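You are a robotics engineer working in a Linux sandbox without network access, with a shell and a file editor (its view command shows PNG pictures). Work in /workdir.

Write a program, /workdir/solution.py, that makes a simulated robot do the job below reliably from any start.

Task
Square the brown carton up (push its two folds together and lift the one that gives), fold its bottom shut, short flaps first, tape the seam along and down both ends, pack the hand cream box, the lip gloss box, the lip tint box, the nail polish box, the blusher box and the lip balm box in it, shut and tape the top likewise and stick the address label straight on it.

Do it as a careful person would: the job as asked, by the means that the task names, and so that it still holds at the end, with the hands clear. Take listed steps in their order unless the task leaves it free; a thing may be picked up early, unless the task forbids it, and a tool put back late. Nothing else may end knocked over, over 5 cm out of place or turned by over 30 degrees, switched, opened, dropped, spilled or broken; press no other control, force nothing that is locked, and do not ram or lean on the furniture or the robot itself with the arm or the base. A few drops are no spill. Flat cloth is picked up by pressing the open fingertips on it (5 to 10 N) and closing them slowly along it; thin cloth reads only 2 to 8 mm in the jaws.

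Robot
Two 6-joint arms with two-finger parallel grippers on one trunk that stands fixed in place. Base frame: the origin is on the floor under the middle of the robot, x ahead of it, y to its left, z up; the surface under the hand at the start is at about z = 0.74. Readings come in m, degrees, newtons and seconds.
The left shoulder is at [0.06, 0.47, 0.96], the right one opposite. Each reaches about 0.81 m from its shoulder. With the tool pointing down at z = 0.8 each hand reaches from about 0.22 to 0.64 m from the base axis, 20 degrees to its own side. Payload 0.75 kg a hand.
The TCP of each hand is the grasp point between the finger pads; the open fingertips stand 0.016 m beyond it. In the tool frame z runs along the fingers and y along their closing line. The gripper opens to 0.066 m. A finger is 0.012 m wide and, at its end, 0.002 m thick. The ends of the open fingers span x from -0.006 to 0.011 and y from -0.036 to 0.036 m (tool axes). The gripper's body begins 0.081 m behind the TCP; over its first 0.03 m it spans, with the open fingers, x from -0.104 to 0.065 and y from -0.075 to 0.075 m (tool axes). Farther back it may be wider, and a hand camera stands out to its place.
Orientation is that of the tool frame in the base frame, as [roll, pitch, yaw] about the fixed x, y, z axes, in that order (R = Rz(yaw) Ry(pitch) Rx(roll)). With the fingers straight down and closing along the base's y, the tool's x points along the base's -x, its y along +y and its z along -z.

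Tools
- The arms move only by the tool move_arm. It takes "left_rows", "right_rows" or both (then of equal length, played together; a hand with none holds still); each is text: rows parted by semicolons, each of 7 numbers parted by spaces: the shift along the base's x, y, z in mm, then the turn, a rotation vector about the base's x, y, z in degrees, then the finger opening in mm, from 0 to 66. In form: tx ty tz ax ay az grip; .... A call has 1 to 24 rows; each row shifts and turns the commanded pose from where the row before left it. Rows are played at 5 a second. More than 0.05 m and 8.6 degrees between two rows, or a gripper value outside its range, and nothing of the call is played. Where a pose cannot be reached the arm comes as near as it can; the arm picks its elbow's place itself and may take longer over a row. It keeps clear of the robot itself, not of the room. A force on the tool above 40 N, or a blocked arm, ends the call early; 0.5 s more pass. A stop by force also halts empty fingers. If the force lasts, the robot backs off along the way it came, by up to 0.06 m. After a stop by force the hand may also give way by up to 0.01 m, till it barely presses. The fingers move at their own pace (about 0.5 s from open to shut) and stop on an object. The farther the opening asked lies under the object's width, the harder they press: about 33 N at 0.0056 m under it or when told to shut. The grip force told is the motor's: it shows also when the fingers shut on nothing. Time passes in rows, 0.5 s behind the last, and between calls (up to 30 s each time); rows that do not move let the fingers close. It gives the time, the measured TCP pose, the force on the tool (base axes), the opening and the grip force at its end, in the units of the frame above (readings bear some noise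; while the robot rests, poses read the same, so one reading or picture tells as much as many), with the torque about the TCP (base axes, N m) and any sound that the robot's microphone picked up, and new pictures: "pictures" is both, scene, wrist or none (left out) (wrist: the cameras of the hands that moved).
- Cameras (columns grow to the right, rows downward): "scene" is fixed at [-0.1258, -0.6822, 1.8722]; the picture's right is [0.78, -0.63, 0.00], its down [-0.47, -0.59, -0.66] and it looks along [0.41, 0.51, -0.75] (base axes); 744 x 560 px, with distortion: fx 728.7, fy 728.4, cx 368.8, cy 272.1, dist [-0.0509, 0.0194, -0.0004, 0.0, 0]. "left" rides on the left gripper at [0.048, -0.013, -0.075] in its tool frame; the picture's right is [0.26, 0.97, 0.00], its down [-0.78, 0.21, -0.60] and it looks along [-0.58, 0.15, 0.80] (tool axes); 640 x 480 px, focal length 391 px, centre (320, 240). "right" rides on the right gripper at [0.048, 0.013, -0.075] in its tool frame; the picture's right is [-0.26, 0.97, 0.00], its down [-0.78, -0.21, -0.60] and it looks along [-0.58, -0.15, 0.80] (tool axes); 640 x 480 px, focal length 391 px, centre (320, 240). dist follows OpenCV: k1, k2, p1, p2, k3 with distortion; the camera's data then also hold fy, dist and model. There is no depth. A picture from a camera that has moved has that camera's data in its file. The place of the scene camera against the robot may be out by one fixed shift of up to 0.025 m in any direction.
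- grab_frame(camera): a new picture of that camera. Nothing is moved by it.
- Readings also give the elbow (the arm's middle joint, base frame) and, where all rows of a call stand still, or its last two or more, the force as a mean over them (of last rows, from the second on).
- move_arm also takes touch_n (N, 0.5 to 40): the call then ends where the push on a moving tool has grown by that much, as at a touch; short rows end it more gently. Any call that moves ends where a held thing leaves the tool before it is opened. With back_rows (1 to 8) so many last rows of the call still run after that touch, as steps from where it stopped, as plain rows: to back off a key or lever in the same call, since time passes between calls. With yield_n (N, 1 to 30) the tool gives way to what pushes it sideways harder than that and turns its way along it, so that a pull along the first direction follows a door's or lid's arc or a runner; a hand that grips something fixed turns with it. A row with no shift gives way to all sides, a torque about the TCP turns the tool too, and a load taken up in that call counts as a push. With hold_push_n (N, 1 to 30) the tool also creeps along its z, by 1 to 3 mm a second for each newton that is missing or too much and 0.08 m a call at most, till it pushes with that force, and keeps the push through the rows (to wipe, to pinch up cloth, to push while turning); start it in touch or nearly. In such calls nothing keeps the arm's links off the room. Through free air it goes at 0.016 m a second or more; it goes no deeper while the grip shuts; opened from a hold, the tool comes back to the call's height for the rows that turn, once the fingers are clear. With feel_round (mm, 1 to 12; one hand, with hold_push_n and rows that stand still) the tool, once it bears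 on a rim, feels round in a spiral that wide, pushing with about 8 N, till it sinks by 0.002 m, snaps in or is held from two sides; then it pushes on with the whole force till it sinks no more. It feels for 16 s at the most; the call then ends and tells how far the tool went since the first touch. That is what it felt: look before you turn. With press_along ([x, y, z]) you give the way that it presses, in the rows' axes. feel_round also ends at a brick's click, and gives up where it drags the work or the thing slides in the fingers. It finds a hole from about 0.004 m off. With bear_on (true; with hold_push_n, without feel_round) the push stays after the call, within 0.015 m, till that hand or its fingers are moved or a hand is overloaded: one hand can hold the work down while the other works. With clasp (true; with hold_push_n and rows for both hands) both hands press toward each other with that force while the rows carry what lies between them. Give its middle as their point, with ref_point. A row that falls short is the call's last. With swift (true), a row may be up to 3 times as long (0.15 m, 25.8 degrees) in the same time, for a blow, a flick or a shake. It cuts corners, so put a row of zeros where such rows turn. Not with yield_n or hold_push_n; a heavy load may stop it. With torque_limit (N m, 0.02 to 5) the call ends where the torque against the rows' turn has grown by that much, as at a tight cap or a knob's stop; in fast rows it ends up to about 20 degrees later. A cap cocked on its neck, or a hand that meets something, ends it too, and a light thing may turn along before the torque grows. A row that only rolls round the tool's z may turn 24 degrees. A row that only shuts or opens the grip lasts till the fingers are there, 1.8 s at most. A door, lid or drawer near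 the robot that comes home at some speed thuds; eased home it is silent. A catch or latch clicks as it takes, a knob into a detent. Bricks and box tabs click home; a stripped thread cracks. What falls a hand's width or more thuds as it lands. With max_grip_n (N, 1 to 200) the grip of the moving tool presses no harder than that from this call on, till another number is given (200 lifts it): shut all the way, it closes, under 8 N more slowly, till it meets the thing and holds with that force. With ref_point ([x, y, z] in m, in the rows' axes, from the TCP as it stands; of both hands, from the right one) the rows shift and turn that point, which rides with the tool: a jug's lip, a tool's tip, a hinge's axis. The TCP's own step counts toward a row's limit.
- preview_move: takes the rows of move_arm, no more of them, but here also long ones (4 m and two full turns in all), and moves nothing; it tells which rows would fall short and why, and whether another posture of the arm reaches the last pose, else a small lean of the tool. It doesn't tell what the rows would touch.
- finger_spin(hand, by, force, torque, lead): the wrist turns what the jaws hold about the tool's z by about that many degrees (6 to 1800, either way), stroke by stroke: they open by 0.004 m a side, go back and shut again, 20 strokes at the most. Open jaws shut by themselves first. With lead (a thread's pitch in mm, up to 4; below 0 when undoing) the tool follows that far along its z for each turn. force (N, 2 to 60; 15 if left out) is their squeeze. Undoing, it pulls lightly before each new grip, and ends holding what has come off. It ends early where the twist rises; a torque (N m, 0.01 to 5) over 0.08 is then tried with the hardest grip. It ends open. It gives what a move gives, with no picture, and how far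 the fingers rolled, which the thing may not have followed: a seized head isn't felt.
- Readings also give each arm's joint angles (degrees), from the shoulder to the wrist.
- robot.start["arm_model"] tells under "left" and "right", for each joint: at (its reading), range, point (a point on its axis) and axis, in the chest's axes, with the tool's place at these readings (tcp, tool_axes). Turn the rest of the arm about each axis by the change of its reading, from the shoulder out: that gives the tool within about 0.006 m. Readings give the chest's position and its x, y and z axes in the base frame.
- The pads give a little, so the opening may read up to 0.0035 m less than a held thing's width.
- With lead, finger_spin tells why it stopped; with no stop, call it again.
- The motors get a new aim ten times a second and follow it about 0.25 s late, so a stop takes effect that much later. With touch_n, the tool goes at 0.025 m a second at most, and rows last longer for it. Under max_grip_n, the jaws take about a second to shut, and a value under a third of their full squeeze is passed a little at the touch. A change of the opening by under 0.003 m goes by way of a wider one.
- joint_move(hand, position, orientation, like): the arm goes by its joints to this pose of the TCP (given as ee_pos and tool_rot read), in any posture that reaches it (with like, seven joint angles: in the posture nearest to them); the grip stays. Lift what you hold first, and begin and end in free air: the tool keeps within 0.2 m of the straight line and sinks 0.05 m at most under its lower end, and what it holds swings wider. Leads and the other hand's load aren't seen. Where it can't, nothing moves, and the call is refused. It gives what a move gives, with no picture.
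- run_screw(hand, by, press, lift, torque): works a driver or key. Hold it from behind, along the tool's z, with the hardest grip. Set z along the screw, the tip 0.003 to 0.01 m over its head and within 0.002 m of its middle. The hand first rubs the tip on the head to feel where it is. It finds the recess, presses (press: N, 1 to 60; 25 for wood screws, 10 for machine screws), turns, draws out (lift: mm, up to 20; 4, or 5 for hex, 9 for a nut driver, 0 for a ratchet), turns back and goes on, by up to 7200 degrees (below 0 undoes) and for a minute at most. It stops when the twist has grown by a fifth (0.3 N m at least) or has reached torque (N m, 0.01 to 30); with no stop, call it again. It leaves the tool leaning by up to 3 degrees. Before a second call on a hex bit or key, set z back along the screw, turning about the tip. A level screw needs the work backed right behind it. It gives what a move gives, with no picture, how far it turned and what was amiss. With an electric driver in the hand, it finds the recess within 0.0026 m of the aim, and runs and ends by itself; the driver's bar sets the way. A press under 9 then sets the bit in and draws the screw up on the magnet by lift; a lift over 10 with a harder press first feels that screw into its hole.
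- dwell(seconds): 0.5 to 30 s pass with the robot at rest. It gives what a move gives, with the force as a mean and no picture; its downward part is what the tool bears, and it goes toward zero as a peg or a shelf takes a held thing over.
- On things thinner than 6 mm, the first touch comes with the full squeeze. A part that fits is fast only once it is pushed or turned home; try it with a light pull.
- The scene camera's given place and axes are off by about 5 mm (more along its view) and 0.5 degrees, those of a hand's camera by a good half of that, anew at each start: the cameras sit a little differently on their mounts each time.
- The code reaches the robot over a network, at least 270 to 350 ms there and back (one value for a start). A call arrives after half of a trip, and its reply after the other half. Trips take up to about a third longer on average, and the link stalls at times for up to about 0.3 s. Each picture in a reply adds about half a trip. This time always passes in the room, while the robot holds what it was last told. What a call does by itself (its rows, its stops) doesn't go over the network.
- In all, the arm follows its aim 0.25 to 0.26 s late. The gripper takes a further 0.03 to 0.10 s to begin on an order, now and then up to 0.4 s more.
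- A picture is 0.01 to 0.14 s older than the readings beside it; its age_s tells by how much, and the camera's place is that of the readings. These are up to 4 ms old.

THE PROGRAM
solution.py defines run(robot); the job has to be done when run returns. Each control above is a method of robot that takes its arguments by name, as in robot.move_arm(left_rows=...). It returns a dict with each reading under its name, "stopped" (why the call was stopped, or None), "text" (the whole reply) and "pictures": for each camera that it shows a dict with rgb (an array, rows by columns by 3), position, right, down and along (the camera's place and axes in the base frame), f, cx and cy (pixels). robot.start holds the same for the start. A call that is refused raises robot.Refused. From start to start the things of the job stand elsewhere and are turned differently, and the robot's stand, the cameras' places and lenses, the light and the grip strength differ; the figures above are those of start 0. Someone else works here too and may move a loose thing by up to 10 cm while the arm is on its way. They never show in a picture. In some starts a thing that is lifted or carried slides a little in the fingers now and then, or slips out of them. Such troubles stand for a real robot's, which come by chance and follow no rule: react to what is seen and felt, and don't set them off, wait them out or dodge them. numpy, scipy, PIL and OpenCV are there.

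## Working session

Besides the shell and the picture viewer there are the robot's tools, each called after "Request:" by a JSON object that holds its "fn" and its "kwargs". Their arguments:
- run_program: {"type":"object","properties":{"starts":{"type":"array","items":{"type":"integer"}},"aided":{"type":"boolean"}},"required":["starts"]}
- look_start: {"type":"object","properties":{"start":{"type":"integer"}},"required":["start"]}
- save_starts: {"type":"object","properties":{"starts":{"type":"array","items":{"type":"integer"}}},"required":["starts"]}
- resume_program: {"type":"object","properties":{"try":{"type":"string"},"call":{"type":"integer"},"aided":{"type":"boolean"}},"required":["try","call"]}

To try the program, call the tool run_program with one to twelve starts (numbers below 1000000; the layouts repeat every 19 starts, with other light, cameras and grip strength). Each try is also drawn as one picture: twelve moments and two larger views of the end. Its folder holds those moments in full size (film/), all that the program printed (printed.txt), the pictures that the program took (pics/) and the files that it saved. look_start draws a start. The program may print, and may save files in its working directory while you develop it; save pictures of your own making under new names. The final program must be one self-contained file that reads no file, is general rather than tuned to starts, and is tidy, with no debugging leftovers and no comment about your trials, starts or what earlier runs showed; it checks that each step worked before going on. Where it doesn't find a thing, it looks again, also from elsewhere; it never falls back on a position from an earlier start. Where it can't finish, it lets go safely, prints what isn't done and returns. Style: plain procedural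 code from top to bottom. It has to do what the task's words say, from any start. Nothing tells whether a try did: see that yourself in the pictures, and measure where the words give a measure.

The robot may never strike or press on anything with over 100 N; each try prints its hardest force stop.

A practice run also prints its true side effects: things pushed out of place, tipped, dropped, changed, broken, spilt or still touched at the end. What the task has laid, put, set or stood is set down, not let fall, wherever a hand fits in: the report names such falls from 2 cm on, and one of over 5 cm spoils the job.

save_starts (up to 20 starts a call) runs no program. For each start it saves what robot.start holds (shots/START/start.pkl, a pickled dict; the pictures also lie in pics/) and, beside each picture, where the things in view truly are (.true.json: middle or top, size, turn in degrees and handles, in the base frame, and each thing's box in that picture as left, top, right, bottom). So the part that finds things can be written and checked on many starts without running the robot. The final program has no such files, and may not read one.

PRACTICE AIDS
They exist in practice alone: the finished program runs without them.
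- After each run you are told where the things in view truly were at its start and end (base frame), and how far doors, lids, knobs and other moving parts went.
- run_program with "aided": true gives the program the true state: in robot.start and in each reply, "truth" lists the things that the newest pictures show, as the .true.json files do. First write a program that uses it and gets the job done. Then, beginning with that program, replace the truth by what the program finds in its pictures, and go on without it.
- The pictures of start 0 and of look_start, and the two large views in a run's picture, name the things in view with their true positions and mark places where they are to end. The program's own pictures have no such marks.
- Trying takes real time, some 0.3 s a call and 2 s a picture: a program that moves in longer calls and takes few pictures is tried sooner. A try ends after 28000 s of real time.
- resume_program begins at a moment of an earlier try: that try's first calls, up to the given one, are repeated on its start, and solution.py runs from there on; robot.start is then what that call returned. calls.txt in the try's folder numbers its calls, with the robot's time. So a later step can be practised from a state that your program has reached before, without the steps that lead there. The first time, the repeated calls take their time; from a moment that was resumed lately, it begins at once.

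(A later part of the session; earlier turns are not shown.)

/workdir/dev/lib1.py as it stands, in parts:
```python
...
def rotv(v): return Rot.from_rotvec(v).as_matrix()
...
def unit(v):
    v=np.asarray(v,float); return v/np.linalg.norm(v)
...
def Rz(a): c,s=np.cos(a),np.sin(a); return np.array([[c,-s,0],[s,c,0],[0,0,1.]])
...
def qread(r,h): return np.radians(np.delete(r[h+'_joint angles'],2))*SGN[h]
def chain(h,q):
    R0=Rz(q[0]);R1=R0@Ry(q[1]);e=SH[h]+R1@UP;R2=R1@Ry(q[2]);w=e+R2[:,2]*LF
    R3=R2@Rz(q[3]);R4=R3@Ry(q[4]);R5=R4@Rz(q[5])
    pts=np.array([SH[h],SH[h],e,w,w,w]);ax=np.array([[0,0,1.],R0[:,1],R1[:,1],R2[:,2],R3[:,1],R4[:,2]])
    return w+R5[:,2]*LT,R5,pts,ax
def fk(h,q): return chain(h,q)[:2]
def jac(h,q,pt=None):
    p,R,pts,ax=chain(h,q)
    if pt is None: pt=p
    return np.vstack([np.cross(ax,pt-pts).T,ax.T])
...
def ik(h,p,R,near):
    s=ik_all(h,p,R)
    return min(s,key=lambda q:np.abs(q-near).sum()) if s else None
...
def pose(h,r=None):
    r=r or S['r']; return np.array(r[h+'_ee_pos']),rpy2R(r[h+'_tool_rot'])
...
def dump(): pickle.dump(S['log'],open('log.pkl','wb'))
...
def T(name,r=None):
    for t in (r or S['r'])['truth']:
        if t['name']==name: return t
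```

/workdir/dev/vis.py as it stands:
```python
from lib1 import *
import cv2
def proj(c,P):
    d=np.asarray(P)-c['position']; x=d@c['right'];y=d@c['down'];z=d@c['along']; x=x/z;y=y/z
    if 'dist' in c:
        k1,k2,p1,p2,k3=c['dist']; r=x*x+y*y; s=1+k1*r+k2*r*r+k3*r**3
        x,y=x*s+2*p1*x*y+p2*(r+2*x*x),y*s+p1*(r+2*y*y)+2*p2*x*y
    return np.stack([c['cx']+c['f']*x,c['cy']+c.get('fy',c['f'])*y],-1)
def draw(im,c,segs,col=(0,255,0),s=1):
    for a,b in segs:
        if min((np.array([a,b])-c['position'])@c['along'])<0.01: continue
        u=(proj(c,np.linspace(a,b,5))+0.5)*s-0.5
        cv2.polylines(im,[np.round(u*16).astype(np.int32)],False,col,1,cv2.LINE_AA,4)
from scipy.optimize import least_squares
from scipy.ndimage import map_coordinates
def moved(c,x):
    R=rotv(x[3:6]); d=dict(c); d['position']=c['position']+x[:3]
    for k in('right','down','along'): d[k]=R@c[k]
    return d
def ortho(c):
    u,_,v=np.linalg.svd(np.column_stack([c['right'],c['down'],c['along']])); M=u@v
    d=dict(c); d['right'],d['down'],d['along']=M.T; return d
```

View /tmp/m.png

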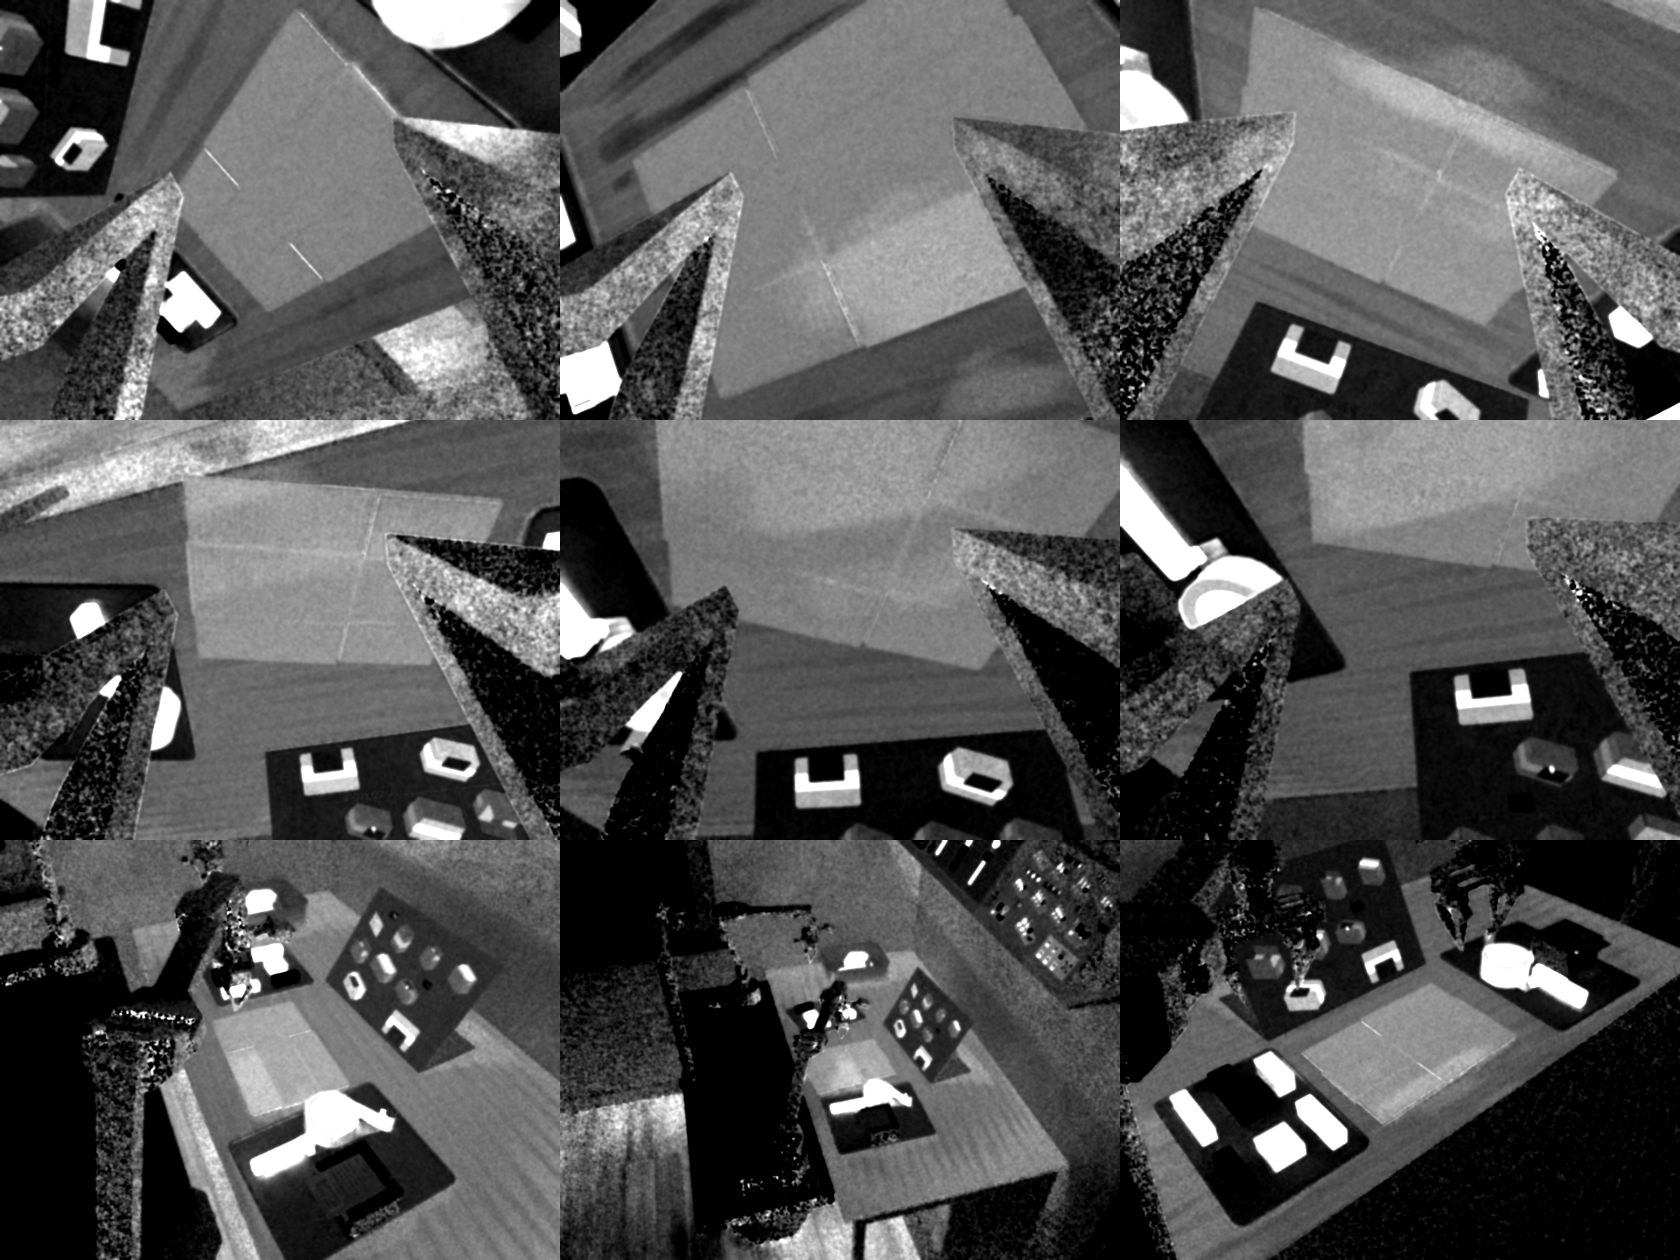

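```bash
cd /workdir/dev; cat >> vis.py <<'E'
TH=0.003
def panels(th,fl):
    """boxes (centre, axes, half sizes) in the carton frame: origin mid front wall inner face, z into the tube. fl: bottom F R B L, top F R B L"""
    c,s=np.cos(th),np.sin(th); d=np.array([c,0,s]); X=np.array([1.,0,0]);Y=np.array([0,1.,0])
    A=-0.1*X;B=0.1*X;C=B+0.14*d;D=A+0.14*d; out=[]
    W=[(A,B),(B,C),(C,D),(D,A)]
    for a,b in W:
        u=unit(b-a);n=np.cross(u,Y);L=np.linalg.norm(b-a)
        out.append(((a+b)/2-n*TH/2,np.array([u,Y,n]),np.array([L/2,0.048,TH/2])))
    for e,sg in enumerate((-1,1)):
        for k,(a,b) in enumerate(W):
            u=unit(b-a);n=np.cross(u,Y);L=np.linalg.norm(b-a); f=fl[4*e+k]
            v=sg*Y*np.cos(f)+n*np.sin(f); hng=(a+b)/2-n*TH/2+sg*Y*(0.048 if k%2==0 else 0.0445)
            out.append((hng+v*0.036,np.array([u,v,np.cross(u,v)]),np.array([L/2-0.003,0.036,TH/2])))
    return out
def place(pan,p,R): return [(p+R@c,A@R.T,h) for c,A,h in pan]
def hits(pan,o,P):
    """smallest t with o+t(P-o) inside a box"""
    best=np.full(len(P),np.inf)
    for c,A,h in pan:
        oo=A@(o-c); d=(P-o)@A.T; d[np.abs(d)<1e-9]=1e-9
        t1=(-h-oo)/d;t2=(h-oo)/d; lo=np.minimum(t1,t2).max(1);hi=np.maximum(t1,t2).min(1)
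        best=np.where((lo<hi)&(hi>0),np.minimum(best,lo),best)
    return best
def edge_pts(pan,ds=0.008):
    P=[];Dr=[]
    for c,A,h in pan:
        for i in (0,1):
            n=int(2*h[i]/ds); t=(np.arange(n)+0.5)/n*2-1
            for a in(-1,1):
                for b in(-1,1):
                    P.append(c+np.outer(t*h[i],A[i])+a*h[1-i]*A[1-i]+b*h[2]*A[2]);Dr.append(np.tile(A[i],(n,1)))
    return np.vstack(P),np.vstack(Dr)
def chroma(rgb,s=1.0):
    f=np.log(cv2.GaussianBlur(rgb.astype(np.float32),(0,0),s)+2)
    return (f[...,0]-f[...,1])-0.3*(f[...,1]-f[...,2]), f.mean(2)
def silhouette(pan,c):
    P,Dr=edge_pts(pan); o=c['position']; N=np.cross(P-o,Dr); N/=np.linalg.norm(N,axis=1)[:,None]
    a=np.isinf(hits(pan,o,P+N*0.0002)); b=np.isinf(hits(pan,o,P-N*0.0002)); N[b]*=-1
    k=(a^b)&np.isinf(hits(pan,o,P+N*0.004))&((P-o)@c['along']>0.03)
    return P[k],N[k],Dr[k]
def samp(im,U): return map_coordinates(im,[U[...,1],U[...,0]],order=1,cval=np.nan)
E
cat > cal1.py <<'E'
from vis import *
out=[];ims=[]
for run in ('005_start11','005_start2'):
    L=pickle.load(open(f'../runs/{run}/log.pkl','rb'))
    a=T('brown carton',L[0]['r']); b=np.array(T('brown carton back wall',L[1]['r'])['pivot'])-a['centre']; yaw=np.arctan2(b[1],b[0])
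    p0=np.array(a['centre']);p0[2]=0.743; R0=Rz(yaw); pan=place(panels(np.radians(2.4),np.zeros(8)),p0,R0); print(np.degrees(yaw))
    for l0,l in zip(L,L[1:]):
        for h,c0 in l['r']['pictures'].items():
            c0=ortho(c0); ch,lum=chroma(c0['rgb'],1.2); dark=cv2.dilate((lum<np.percentile(lum,70)-1.0).astype(np.uint8),np.ones((5,5)))
            dark=cv2.morphologyEx(dark,cv2.MORPH_OPEN,np.ones((17,17))).astype(float)
            ref=np.median(ch[200:280,260:400]); ch=np.clip(ch,ref-0.05,ref+0.025)
            x=np.zeros(6)
            for rad in (35,25,15,10,6,4,3):
                c=moved(c0,x); P,N,Dr=silhouette(pan,c); U=proj(c,P); t=proj(c,P+Dr*1e-4)-U; t/=np.linalg.norm(t,axis=1)[:,None]; n=t[:,::-1]*[1,-1]; n*=np.sign(((proj(c,P+N*1e-4)-U)*n).sum(1))[:,None]
                s=np.arange(-rad-4,rad+4.1,0.5); G=U[:,None,None]+n[:,None,None]*s[None,:,None,None]+t[:,None,None]*np.arange(-4,5,2)[None,None,:,None]
                v=samp(ch,G).mean(2); dk=samp(dark,G).max(2)
                g=sum(v[:,8-k:len(s)-8-k]-v[:,8+k:len(s)-8+k] for k in(1,2,3,4))/4; g[~(np.maximum(dk[:,:-16],dk[:,16:])==0)]=0; g=np.nan_to_num(g)
                k=g.argmax(1); ok=g.max(1)>0.01; tg=U+n*s[8:-8][k][:,None]
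                # slits
                Ps=np.array([p0+R0@[0.04,y,0.0085] for y in np.r_[0.055:0.115:0.005,-0.115:-0.055:0.005]]); Us=proj(c,Ps); ns=proj(c,Ps+R0[:,1]*1e-4)-Us; ns=ns[:,::-1]*[1,-1]; ns/=np.linalg.norm(ns,axis=1)[:,None]
                G=Us[:,None]+ns[:,None]*s[None,:,None]; v=samp(lum,G); g2=np.nan_to_num(np.minimum(v[:,:-16],v[:,16:])-v[:,8:-8]); ok2=g2.max(1)>0.15; tg2=Us+ns*s[8:-8][g2.argmax(1)][:,None]
                PP=np.vstack([P[ok],Ps[ok2]]);nn=np.vstack([n[ok],ns[ok2]]);tt=np.vstack([tg[ok],tg2[ok2]])
                f=lambda x:np.r_[((proj(moved(c0,x),PP)-tt)*nn).sum(1),x[:3]/(0.002 if rad>10 else 0.02),x[3:]/0.1]
                sol=least_squares(f,x,loss='cauchy',f_scale=max(0.7,rad/6),x_scale=0.01); x=sol.x
            e=f(x)[:-6]; cov=np.linalg.inv(sol.jac.T@sol.jac)
            Rt=pose(h,l['r'])[1]
            print(h[0],ok.sum(),ok2.sum(),'%.2f'%np.median(np.abs(e)),(x[:3]*1000).round(1),np.degrees(x[3:]).round(1),np.degrees(Rt.T@x[3:]).round(1),np.degrees(qread(l['r'],h)).round(0),(np.sqrt(np.diag(cov))[:3]*1000).round(1))
            q=ik(h,*pose(h,l['r']),qread(l['r'],h))
            out.append(dict(run=run,h=h,q=q,dq=q-qread(l0['r'],h),c0={k:v for k,v in c0.items() if k!='rgb'},x=x,PP=PP,nn=nn,tt=tt,e=e,p0=p0))
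            im=c0['rgb'].copy()
            for u in proj(moved(c0,x),PP): cv2.circle(im,tuple(int(round(v)) for v in u),2,(0,255,0),-1)
            ims.append(cv2.resize(im,(256,192)))
pickle.dump(out,open('cal1.pkl','wb'))
cv2.imwrite('/tmp/m.png',np.vstack([np.hstack(ims[k:k+7]) for k in range(0,56,7)])[...,::-1])
E
python3 cal1.py
```

```text
-91.43209618416465
r 166 24 0.10 [-6.6 -0.3  5.4] [ 2.8 -1.2 -1.5] [-3.2 -1.3 -0.1] [42. 29. 68. 35. 76. 41.] [1.6 1.1 1.2]
r 147 24 0.49 [-4.3  0.2  2.1] [ 1.4 -1.9 -2.5] [-0.8 -3.4  0. ] [ 28.  25.  95.  51.  70. -15.] [0.9 0.6 0.9]
r 94 24 0.37 [-3.5 -2.8  3.8] [ 2.7 -0.4  0.2] [ 2.4 -0.8  1.1] [ 46.  15.  96. -23.  43. -90.] [1.7 1.1 0.8]
r 139 24 0.48 [-8.3  2.1 -1.6] [2.4 0.2 0.5] [ 0.5 -2.3  0.6] [ 60.   6. 101. -28.  64. -38.] [1.  0.7 1.2]
r 101 23 0.42 [ 4.6 -1.9  4.6] [3.  0.5 0.1] [2.7 0.3 1.4] [  47.   36.   63.  -10.   51. -142.] [1.4 0.9 0.5]
r 109 23 0.49 [-0.3 -0.1  5.2] [ 2.4 -0.8  0.3] [ 2.4 -0.8  0.6] [ 39.  11.  92. -10.  52. -99.] [2.4 0.9 0.9]
r 142 24 0.48 [-8.6  3.  -3.9] [2.5 0.2 0.4] [-0.2 -2.5  0.5] [ 63.  20.  89. -23.  69. -18.] [0.7 0.7 0.9]
r 77 23 0.40 [ 0.6 -2.2  6.9] [ 3.  -0.3 -0.1] [2.1 2.  0.8] [  46.   56.   34.    2.   65. -168.] [1.5 0.7 0.9]
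r 88 21 0.12 [-3.  -2.3  1.5] [ 2.8 -0.5 -0.1] [ 1.3 -2.4  0.7] [ 45.  23.  87.  -7.  59. -60.] [1.  0.9 0.5]
r 149 24 0.48 [-5.4  1.8  1.2] [ 2.5 -0.8 -0.4] [ 1.1 -2.2  1. ] [ 48.  13. 106.  -9.  44. -43.] [0.7 0.4 0.8]
r 73 16 0.12 [-4.8 -0.9 -0.8] [1.9 1.7 0.9] [-0.4 -2.7 -0. ] [ 70.  42.  66. -44.  82. -36.] [0.9 0.7 1.3]
r 130 24 0.44 [-6.4  0.9  1.3] [ 2.5 -1.6 -0.7] [ 1.4 -2.7  0.4] [ 36.  13.  90.   8.  74. -52.] [1.6 0.5 1.1]
r 82 24 0.45 [-9.9 -2.2 -2.5] [ 2.7 -0.1  1.1] [ 2.7 -0.8  1. ] [ 64.  44.  59. -44.  71. -86.] [1.3 0.9 0.4]
r 118 24 0.50 [-6.9  0.6  1.2] [ 2.7 -1.6 -0.9] [ 0.2 -3.2 -0.4] [ 34.  38.  59.  21.  95. -29.] [1.7 0.6 0.9]
l 105 22 0.44 [-8.4 -6.3 -7.4] [ 1.7 -3.8 -0.1] [-1.4 -3.8  1. ] [-54.  20.  82. -12.  67. -56.] [0.7 1.  0.9]
l 108 24 0.27 [-11.3  -3.9  -5.1] [ 3.7 -0.4 -2. ] [-3.2  2.7  0.9] [-14.   9. 122. -52.  65.  46.] [0.8 0.8 1. ]
l 117 24 0.47 [-3.2 -9.7  6.1] [ 2.4 -1.8 -1.3] [0.8 1.3 2.9] [-32.  -0. 110.   4.  32. 132.] [2.4 1.  0.9]
l 139 24 0.48 [ -4.8 -11.    5.5] [ 1.8 -2.3 -1.7] [0.1 1.8 2.9] [-39.  12. 101.  15.  33. 118.] [2.8 1.  0.6]
l 98 24 0.29 [-2.6 -4.9 -5.9] [ 2.8 -2.3 -1. ] [-3.2  1.6  0.9] [-33.  25.  88. -19.  70.  35.] [2.2 0.5 0.6]
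l 91 23 0.38 [-10.6  -8.2  -7. ] [ 0.8 -5.7  0.2] [-4.  -3.5 -2.2] [-65.  52.  40.  15. 105. -25.] [0.7 0.7 1. ]
l 151 24 0.41 [ -7.4 -11.2   2.8] [ 0.6 -2.5 -2.6] [-2.4  0.5  2.7] [-46.  -4. 131.  61.  23.  45.] [1.2 0.6 1. ]
l 138 24 0.04 [-10.6  -6.6  -6.8] [ 3.6 -3.  -0.4] [-4.6 -1.   0.4] [-36.  20.  87. -27.  75.  -3.] [1.1 0.8 1. ]
l 119 24 0.02 [-14.7 -11.2  -4.4] [ 4.3 -3.8  1. ] [-5.4 -1.  -2. ] [-34.  30.  59. -22. 104.   0.] [1.9 0.9 1. ]
l 88 23 0.43 [-8.5 -7.7 -5.8] [ 1.2 -3.9 -0.5] [-0.6 -3.9  1.3] [-58.  30.  76.  -3.  63. -65.] [0.6 1.  0.8]
l 56 1 0.10 [ -4.6 -16.2  -1.9] [ 3.5 -0.8 -2.1] [ 0.  -3.1  2.8] [ -37.   32.   85.  -42.   34. -116.] [2.9 1.4 0.5]
l 91 22 0.20 [ -5.4 -10.1  -2.3] [ 2.3 -1.9 -0.2] [ 2.  -1.5  1.6] [ -44.   31.   68.  -13.   50. -144.] [1.6 0.9 0.4]
l 99 24 0.43 [-11.5  -7.7  -6.3] [ 4.1 -2.4 -0.4] [-4.6 -1.3 -0.3] [-30.  34.  71. -36.  86.  -9.] [1.5 0.7 0.9]
l 109 23 0.47 [-1.1 -8.3 -1.1] [ 2.3 -1.9  1. ] [ 2.4 -2.   0.3] [ -43.   44.   41.  -14.   71. -140.] [2.1 1.  0.6]
-93.8299859084476
r 159 24 0.09 [ 6.3 -9.  12.3] [3.1 1.5 1.3] [-2.5  2.4 -1.1] [40. 13. 92. 36. 70. 35.] [1.6 1.1 1. ]
r 120 24 0.46 [ 5.4 -4.5 10.5] [ 3.8 -0.3 -0.4] [-3.5 -1.2 -1.2] [ 23.  12. 113.  51.  69. -23.] [1.1 0.5 0.9]
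r 98 24 0.35 [ 5.2 -9.5  0.9] [-0.8  2.9  0. ] [-2.2 -2.1  0. ] [ 45.   0. 114. -24.  38. -89.] [2.6 1.  0.8]
r 89 15 0.13 [10.1 -5.7  4.6] [1.8 4.7 2.6] [-3.4 -2.6 -3.8] [ 44.  47.  40.  -5. 107. -65.] [1.5 1.  0.7]
r 123 23 0.49 [ 10.7 -11.7   9.3] [5.6 1.  1.4] [-4.1  0.6 -4.2] [ 17.  42.  53.  44. 119.  -3.] [2.3 1.2 1.1]
r 100 24 0.47 [  65.8 -143.    27.4] [2.3 6.  5.2] [-5.3  6.3 -0.9] [ 13.  41.  75.  44. 104. -36.] [2.5 2.  2.4]
r 106 24 0.42 [ 7.  -5.   1.9] [0.1 3.3 1.1] [-1.8 -3.  -0.4] [  36.   -4.  110.   -9.   49. -102.] [2.9 1.1 0.9]
r 83 23 0.46 [ 10.  -13.3   0.1] [0.8 2.9 0.5] [ 2.3 -2.   0.7] [  45.   34.   75.    3.   47. -170.] [1.9 0.6 1.3]
r 130 19 0.07 [10.2 -4.3  2.3] [2.8 4.  2.9] [-2.8 -3.4 -3.5] [ 32.  37.  48.   3. 106. -78.] [1.6 0.8 1.2]
r 120 24 0.50 [ 6.8 -5.7 11.4] [4.9 0.6 0.7] [-3.9 -1.  -2.8] [ 17.  22.  86.  38.  98. -23.] [2.2 0.9 1.1]
r 105 20 0.49 [ 1.6 -6.2  3.6] [0.3 3.2 0.6] [-2.9 -1.3 -0.3] [ 44.   9. 107.  -7.  53. -60.] [1.3 0.4 0.6]
r 101 23 0.12 [  2.  -12.4  12.5] [3.4 1.3 2.8] [-1.4  3.  -3.2] [44. 40. 44. 30. 96. 66.] [3.6 1.5 0.9]
r 113 24 0.49 [-1.7 -6.6  2.5] [-0.1  2.4 -0.2] [-2.4 -0.   0.5] [ 47.  -0. 124. -10.  39. -42.] [1.  0.5 0.9]
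r 128 24 0.49 [-1.3 -2.   6.2] [2.1 2.3 1.2] [-2.6 -1.9 -0.9] [ 32.  -2. 109.   9.  70. -56.] [1.9 0.6 1.1]
l 122 24 0.47 [-4.6 -2.8  0.3] [-0.  -0.7  1.9] [-0.9 -0.6 -1.7] [-40.  -5. 109. -13.  72.  31.] [1.3 0.7 1.8]
l 97 24 0.41 [ 8.1 -3.1 -1.6] [1.2 1.6 0.9] [-0.2  0.2 -2.1] [-27.  42.  58. -58.  95. -43.] [2.6 1.1 0.9]
l 91 24 0.06 [-4.2 -1.1 -1.4] [ 0.5 -0.4  1.6] [ 0.5 -1.2 -1.2] [-40.  37.  62. -42.  83. -47.] [2.4 1.2 0.9]
l 129 23 0.49 [-0.5 -4.   0.9] [ 0.5 -0.5  1.6] [-0.5  0.1 -1.7] [-38.  46.  39.  -9. 109.  56.] [1.6 0.6 0.6]
l 129 24 0.21 [ 0.  -1.7  0.7] [1.2 0.5 1.4] [-0.3 -0.8 -1.7] [-26.  26.  93. -57.  80.  -2.] [1.3 0.6 0.7]
l 113 24 0.05 [-1.9 -1.  -0.5] [0.8 0.3 1.7] [-0.8 -0.7 -1.6] [-27.   6. 127. -59.  57.  41.] [0.7 0.6 0.9]
l 88 19 0.40 [-2.1 -3.1 -2.2] [-0.5 -0.5  1.8] [ 0.4 -0.8 -1.7] [-66.  32.  75.  -2.  62. -60.] [0.4 0.8 0.6]
l 133 24 0.49 [-6.2 -3.8 -5.8] [-0.2 -1.1  2.3] [-1.  -1.4 -1.9] [-43.  27.  88. -20.  67.  26.] [0.9 0.5 0.7]
l 141 24 0.08 [-3.8 -3.  -2.4] [ 0.4 -0.6  2. ] [-0.4 -1.2 -1.6] [-46.  22.  87. -28.  71. -12.] [0.9 0.6 0.8]
l 135 24 0.01 [-7.3 -5.1 -1.7] [ 0.7 -1.2  1.9] [-0.9 -1.2 -1.8] [-44.  30.  60. -23. 100.  -8.] [1.8 0.9 1. ]
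l 89 23 0.41 [-3.5 -1.1 -3.8] [-0.9 -0.8  1.6] [ 0.9 -1.  -1.4] [-66.  36.  66.  -2.  66. -74.] [0.6 0.9 0.8]
l 50 0 0.40 [  7.4 -10.2   0.4] [1.3 1.8 0.4] [-0.7 -1.8 -1.1] [ -47.   34.   85.  -35.   29. -129.] [2.5 3.2 0.6]
l 91 21 0.09 [-0.2  0.7 -1.7] [-0.9  0.7  1.5] [-0.   0.5 -1.8] [ -53.   34.   64.   -6.   50. -156.] [1.8 0.9 0.3]
l 103 24 0.39 [-3.4 -2.  -1.5] [ 0.6 -0.5  1.8] [-0.2 -1.3 -1.5] [-39.  34.  74. -38.  80. -15.] [1.2 0.6 0.7]
```

```bash
cd /workdir/dev; cat > cal2.py <<'E'
from vis import *
D=[d for d in pickle.load(open('cal1.pkl','rb')) if np.abs(d['x'][:3]).max()<0.03 and len(d['PP'])>70]
keys=sorted({(d['run'],d['h']) for d in D})
def feats(h,q):
    p,R,pts,ax=chain(h,q)
    def tq(pt,n):
        t=-np.cross(ax,pt-pts)[:,2]; t[n:]=0; return t
    return 1.0*tq(pts[2],2)+1.0*tq(pts[3],3)+0.8*tq(p-R[:,2]*0.1-R[:,0]*0.01,6)
for d in D: d['g']=feats(d['h'],d['q']); d['T']=fk(d['h'],d['q']); d['ok']=np.abs(d['e'])<1.5
def cam(d,x,use):
    i=keys.index((d['run'],d['h'])); y=x[24+18*i:24+18*i+18]
    dq=y[:6]+use[0]*x[:6]*d['g']+use[1]*x[6:12]*np.tanh(d['dq']/0.02)+use[2]*x[12:18]*np.tanh(d['g']/0.02)+use[3]*y[12:18]*d['g']
    p,R=fk(d['h'],d['q']+dq); p0,R0=d['T']; c=dict(d['c0'])
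    c['position']=p+R@(R0.T@(c['position']-p0)+y[6:9]); M=R@rotv(y[9:12])@R0.T
    for k in('right','down','along'): c[k]=M@c[k]
    return c
def res(x,use):
    o=[]
    for d in D:
        c=cam(d,x,use); k=d['ok']; o.append((((proj(c,d['PP'][k])-d['tt'][k])*d['nn'][k]).sum(1))[::3]*0.5)
    y=x[24:].reshape(-1,18)
    return np.concatenate(o+[x[:24]/0.3,(y[:,:6]/0.04).ravel(),(y[:,6:9]/0.002).ravel(),(y[:,9:12]/0.005).ravel(),(y[:,12:]/0.1).ravel()])
for use in ((0,0,0,0),(1,0,0,0),(1,1,0,0),(1,1,1,0),(1,1,1,1)):
    s=least_squares(res,np.zeros(24+18*4),args=(use,),x_scale=0.01,max_nfev=6); x=s.x
    print(use,'rms px',np.std(s.fun[:-96])*2,'\n shared',np.degrees(x[:18]).round(2))
    if use in((1,1,1,0),(1,1,1,1)):
        for k,y in zip(keys,x[24:].reshape(-1,18)): print(k,np.degrees(y[:6]).round(2),(y[6:9]*1000).round(1),np.degrees(y[9:12]).round(2),np.degrees(y[12:]).round(1))
print(np.array([d['g'] for d in D]).std(0),np.array([d['g'] for d in D]).mean(0))
E
time python3 cal2.py
```

```text
(0, 0, 0, 0) rms px 1.102251631190576 
 shared [0. 0. 0. 0. 0. 0. 0. 0. 0. 0. 0. 0. 0. 0. 0. 0. 0. 0.]
(1, 0, 0, 0) rms px 1.0930523269740073 
 shared [ 0.    0.11  0.11  0.27  0.76  8.71  0.    0.   -0.    0.   -0.    0.   -0.   -0.    0.   -0.    0.   -0.  ]
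(1, 1, 0, 0) rms px 1.0815414238704752 
 shared [ 0.    0.12  0.1   0.23  0.2   8.74 -0.01 -0.   -0.02  0.   -0.03 -0.02  0.   -0.   -0.    0.    0.    0.  ]
(1, 1, 1, 0) rms px 1.06539243795319 
 shared [ 0.    0.16  0.05  1.17 -0.97 -0.73 -0.01 -0.   -0.02 -0.01 -0.03 -0.04 -0.   -0.21  0.01 -0.01  0.05  1.09]
('005_start11', 'left') [-1.83  0.19 -0.3   4.22 -0.42 -2.51] [ 0.6 -3.   0.5] [ 0.05 -0.13  0.01] [-0.  0.  0.  0.  0. -0.]
('005_start11', 'right') [-0.03  0.38 -0.3   1.82 -1.94 -0.17] [ 3.5  3.3 -6.3] [ 0.23  0.07 -0.03] [ 0. -0.  0.  0. -0.  0.]
('005_start2', 'left') [-0.18  0.21 -0.05  0.   -0.64 -1.7 ] [ 0.1 -1.3 -0.5] [-0.3  -0.18 -0.01] [-0. -0. -0.  0.  0. -0.]
('005_start2', 'right') [-1.78 -0.78  0.64  3.68  1.18 -3.94] [-1.5  0.7 -2. ] [ 0.01  0.31 -0.08] [0. 0. 0. 0. 0. 0.]
(1, 1, 1, 1) rms px 0.999637660075146 
 shared [ 0.    0.11  0.28  0.58 -0.56 -0.   -0.02 -0.01 -0.01 -0.   -0.02 -0.04  0.   -0.15 -0.14 -0.03  0.04  0.92]
('005_start11', 'left') [-1.82  0.21 -0.38  4.19 -0.44 -2.5 ] [ 0.6 -3.1  1.1] [ 0.02 -0.13 -0.  ] [-0.  -0.1  0.3  3.   1.3  0.1]
('005_start11', 'right') [-0.04 -0.42 -0.45  1.82 -2.17 -0.21] [ 2.9  2.6 -5.8] [ 0.09  0.19 -0.03] [ 0.   0.4  1.1  2.4 -1.1  0.6]
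('005_start2', 'left') [-0.19  0.27 -0.13  0.01 -0.6  -1.71] [ 0.3 -1.  -0.1] [-0.25 -0.2  -0.03] [-0.  -0.1  0.1  2.1  1.3 -0.6]
('005_start2', 'right') [-1.67 -0.11  0.92  3.47  1.35 -3.7 ] [-0.9  1.6 -4. ] [ 0.16  0.15 -0.11] [ 0.  -0.2 -1.3 -7.  -2.  -0.1]
[0.     0.2027 0.0341 0.0287 0.0202 0.0031] [ 0.      1.0021  0.5222  0.0061  0.0068 -0.0008]
real	0m23.059s
user	0m25.157s
sys	0m0.144s
```

```bash
cd /workdir/dev; cat > fit2.py <<'E'
exec(open('fit1.py').read().split("x=least_squares")[0])
def res2(x,v=False):
    Y=np.array([q-ik(h,p+x[3*i:3*i+3],R,q) for i,h,q,p,R,d,r in rows]);X=np.array([feats(r[1],r[2]) for r in rows]);D=np.array([r[5] for r in rows])
    Tq=np.array([jac(h,q).T@np.r_[r[h+'_ft_force'],r[h+'_torque']] for i,h,q,p,R,d,r in rows])
    o=[]
    for j in range(6):
        A=np.column_stack([X[:,:,j],Tq[:,j]])
        c=np.linalg.lstsq(A,np.degrees(Y[:,j]),rcond=1e-6)[0]; o.append(A@c-np.degrees(Y[:,j]))
        if v:
            print(j,c,'kp',57.3/c[-1],'res',np.std(o[-1]))
            e=np.degrees(Y[:,j])-A[:,:4]@c[:4]; big=np.abs(D[:,j])>0.05; g=np.abs(A[:,:4]@c[:4])
            print('    fric',np.percentile((-e*np.sign(D[:,j]))[big],[10,30,50,70,90]), 'tq',np.percentile((-Tq[:,j]*np.sign(D[:,j]))[big],[10,30,50,70,90]),np.polyfit(g[big],(-e*np.sign(D[:,j]))[big],1) if j in(1,2) else '')
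    return np.concatenate(o)
x=least_squares(res2,np.zeros(12),x_scale=0.001,loss='soft_l1',f_scale=0.3).x; print(x*1000); res2(x,True)
for s in (11,2):
    st=pickle.load(open(f'../shots/{s}/start.pkl','rb')); print(st['left_ee_pos'],st['right_ee_pos'],st['left_tool_rot'],st['right_tool_rot'])
E
python3 fit2.py
```

```text
[ 0.3213  0.6445  7.6988  1.6918  0.154  12.0867  0.5813  0.2766  5.3702  1.8302 -0.8114 11.9718]
0 [ 0.      0.      0.      0.     -0.0038] kp -14909.537756432486 res 0.22245653122094133
    fric [-0.2451  0.026   0.0933  0.1689  0.2995] tq [-1.3525 -0.6676 -0.1048  0.1056  1.0577] 
1 [-2.746  -3.2297  5.5382 -4.1735  0.2334] kp 245.5500236978783 res 0.6105461923393511
    fric [-0.1581  0.3512  0.5377  0.8138  1.0478] tq [-1.1775 -0.3322 -0.0451  0.4935  1.3963] [-0.2133  0.7098]
2 [ 0.      2.8558 -1.3387 -2.4571  0.1194] kp 480.0457008583241 res 0.333345156905212
    fric [-0.0302  0.2191  0.4199  0.4938  0.7476] tq [1.5595 2.5423 2.9057 3.2414 3.8042] [0.1075 0.3172]
3 [0.     0.     2.2367 2.7009 0.3654] kp 156.8094477546405 res 0.2977250691978856
    fric [-0.1619  0.0294  0.1712  0.2785  0.503 ] tq [-0.2592 -0.0457  0.0451  0.2026  0.445 ] 
4 [ 0.      0.      2.3753  4.2275 -0.0317] kp -1805.9732951381443 res 0.3679794999921148
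    fric [-0.2032  0.074   0.2277  0.308   0.6103] tq [-2.618  -1.9362 -1.2641  0.5429  2.7754] 
5 [ 0.      0.      0.     -0.7266 -2.5181] kp -22.755401652224712 res 0.3068846289115081
    fric [-0.2934  0.0213  0.1726  0.2528  0.4376] tq [-0.0498 -0.0282 -0.0065  0.0155  0.0703] 
[0.4115, 0.4123, 1.0565] [0.2871, 0.0194, 0.9529] [179.8, -0.8, 179.9] [-179.0, -0.4, -179.8]
[0.3338, 0.2518, 1.0797] [0.352, -0.0172, 0.9531] [179.5, -0.6, 179.9] [-179.1, -0.5, -179.8]
```

```bash
cd /workdir/dev; sed -i "s/Tq=np.array(\[jac(h,q).T@/Tq=np.array([jac(h,q,chain(h,q)[2][3]).T@/" fit2.py; python3 fit2.py
```

```text
[ 0.6895  0.6417  7.4205  1.115   0.1784 12.3877  0.4129  0.4365  5.4582  1.334  -0.8079 12.2611]
0 [0.     0.     0.     0.     0.2624] kp 218.39934393058073 res 0.20501080403346572
    fric [-0.2412 -0.0051  0.0867  0.1577  0.315 ] tq [-0.2417 -0.0166  0.0803  0.169   0.3851] 
1 [-0.7712  0.5761  1.7325  1.1768  0.3404] kp 168.30741064926409 res 0.2130808132008229
    fric [0.2426 0.5227 0.6812 0.8429 1.0624] tq [1.2212 1.494  2.0109 2.3176 2.8734] [-0.1364  0.8133]
2 [ 0.      2.0215 -0.7781 -2.7988  0.3623] kp 158.17778085992072 res 0.3283682849221901
    fric [0.0001 0.2117 0.3719 0.5552 0.7584] tq [0.5781 0.8173 0.9335 1.1581 1.3236] [0.1863 0.2949]
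3 [ 0.     -0.      0.553   2.8968  2.1623] kp 26.499392162200145 res 0.25270064718162316
    fric [-0.0601  0.112   0.2507  0.3469  0.5561] tq [0.0643 0.0844 0.1033 0.1153 0.1429] 
4 [0.     0.     1.3331 3.9156 0.881 ] kp 65.03862932376073 res 0.2813881288370045
    fric [-0.1571  0.1356  0.2242  0.3075  0.5868] tq [0.1237 0.2486 0.287  0.3016 0.3359] 
5 [ 0.      0.      0.     -0.9684 -2.6753] kp -21.41818063498789 res 0.31292799228358154
    fric [-0.3233 -0.0073  0.1649  0.2571  0.4729] tq [-0.0498 -0.0282 -0.0065  0.0155  0.0703] 
[0.4115, 0.4123, 1.0565] [0.2871, 0.0194, 0.9529] [179.8, -0.8, 179.9] [-179.0, -0.4, -179.8]
[0.3338, 0.2518, 1.0797] [0.352, -0.0172, 0.9531] [179.5, -0.6, 179.9] [-179.1, -0.5, -179.8]
```

```bash
cd /workdir/dev
cat > tips.py <<'E'
from vis import *
for h in ('right','left'):
    out=[]
    for s in range(19):
        st=pickle.load(open(f'../shots/{s}/start.pkl','rb')); c=ortho(st['pictures'][h]); p,R=pose(h,st)
        g=cv2.GaussianBlur(c['rgb'].max(2),(0,0),0.8); m=cv2.morphologyEx((g<75).astype(np.uint8),cv2.MORPH_OPEN,np.ones((3,3)))
        o=[]
        for (u,v),d in ((((185,205),(0.3,-1)),((440,140),(-1,-1))) if h=='right' else (((190,130),(1,-1)),((445,195),(-0.3,-1)))):
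            ys,xs=np.nonzero(m[v-35:v+35,u-35:u+35]); k=np.argmax(xs*d[0]+ys*d[1]); U=np.array([xs[k]+u-35,ys[k]+v-35])
            ray=R.T@(c['along']+c['right']*(U[0]-c['cx'])/c['f']+c['down']*(U[1]-c['cy'])/c['f']); o0=R.T@(c['position']-p)
            o+=list((o0+ray*(0.016-o0[2])/ray[2])[:2]*1000)
        out.append(o)
        if s<3: print(c['f'],o0*1000,(R.T@np.column_stack([c['right'],c['down'],c['along']])).T.ravel(),st[h+'_width'])
    out=np.array(out); print(out.round(1).T); print(np.median(out,0))
E
python3 tips.py
```

```text
390.8 [ 47.984   12.0749 -74.783 ] [-0.2566  0.9665 -0.0016 -0.7744 -0.2066 -0.5981 -0.5784 -0.1522  0.8014] 0.0661
390.8 [ 49.078   12.5182 -74.2566] [-0.257   0.9664  0.     -0.7751 -0.2061 -0.5973 -0.5772 -0.1535  0.802 ] 0.0663
390.8 [ 48.0061  11.9938 -74.6815] [-0.2562  0.9666  0.0001 -0.7765 -0.2057 -0.5956 -0.5757 -0.1527  0.8033] 0.0661
[[  3.7   7.8   9.1   7.6   5.4   6.7   7.6  10.9   9.5   8.   10.7   6.1  11.5  14.5  10.7   7.1  11.5   8.9  10.2]
 [-38.9 -34.6 -33.8 -34.  -33.  -29.  -33.  -31.8 -28.9 -36.2 -34.3 -32.7 -32.4 -37.1 -35.5 -31.1 -34.7 -33.1 -38.4]
 [ 13.5  14.9   9.9   8.    5.8   6.7   8.3  11.5   9.9   8.7  10.7   6.5  11.8   6.   11.4   7.6  11.7   8.9  12.5]
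 [ 29.3  28.6  30.4  32.9  35.   33.9  33.7  37.4  35.3  28.7  31.1  34.1  34.9  34.9  30.6  36.3  34.8  32.1  29.9]]
[  8.8658 -33.7771   9.852   33.7068]
390.8 [ 48.3509 -13.2075 -75.0024] [ 0.2544  0.9671  0.0001 -0.7751  0.204  -0.598  -0.5783  0.1521  0.8015] 0.0658
390.8 [ 48.6332 -12.66   -75.0687] [ 0.2557  0.9667  0.     -0.775   0.205  -0.5978 -0.5779  0.1528  0.8017] 0.066
390.8 [ 48.4637 -13.3282 -75.1158] [ 0.2566  0.9665 -0.001  -0.7765  0.2056 -0.5956 -0.5755  0.1536  0.8033] 0.0661
[[  7.7   7.1   9.8   7.1   5.1   6.7   9.2   9.3   5.1   7.4  11.6   7.7   8.1   5.9   8.6  10.5   9.9   5.5   7.2]
 [-34.3 -33.2 -34.5 -32.3 -37.2 -36.  -31.5 -29.9 -32.8 -33.6 -32.6 -31.7 -34.4 -35.1 -36.5 -37.4 -34.  -31.8 -35.1]
 [  7.3   6.6   9.7   7.3   4.9   6.8   8.7   6.4   5.3   7.5  11.4   7.6   8.1   5.2  14.5  10.5   9.8  12.1  13.2]
 [ 30.1  34.1  32.6  32.6  31.7  28.4  30.5  23.3  35.6  22.   33.4  35.6  37.8  32.2  23.7  30.3  34.5  37.1  20.2]]
[  7.675  -33.9824   7.5546  32.1864]
```

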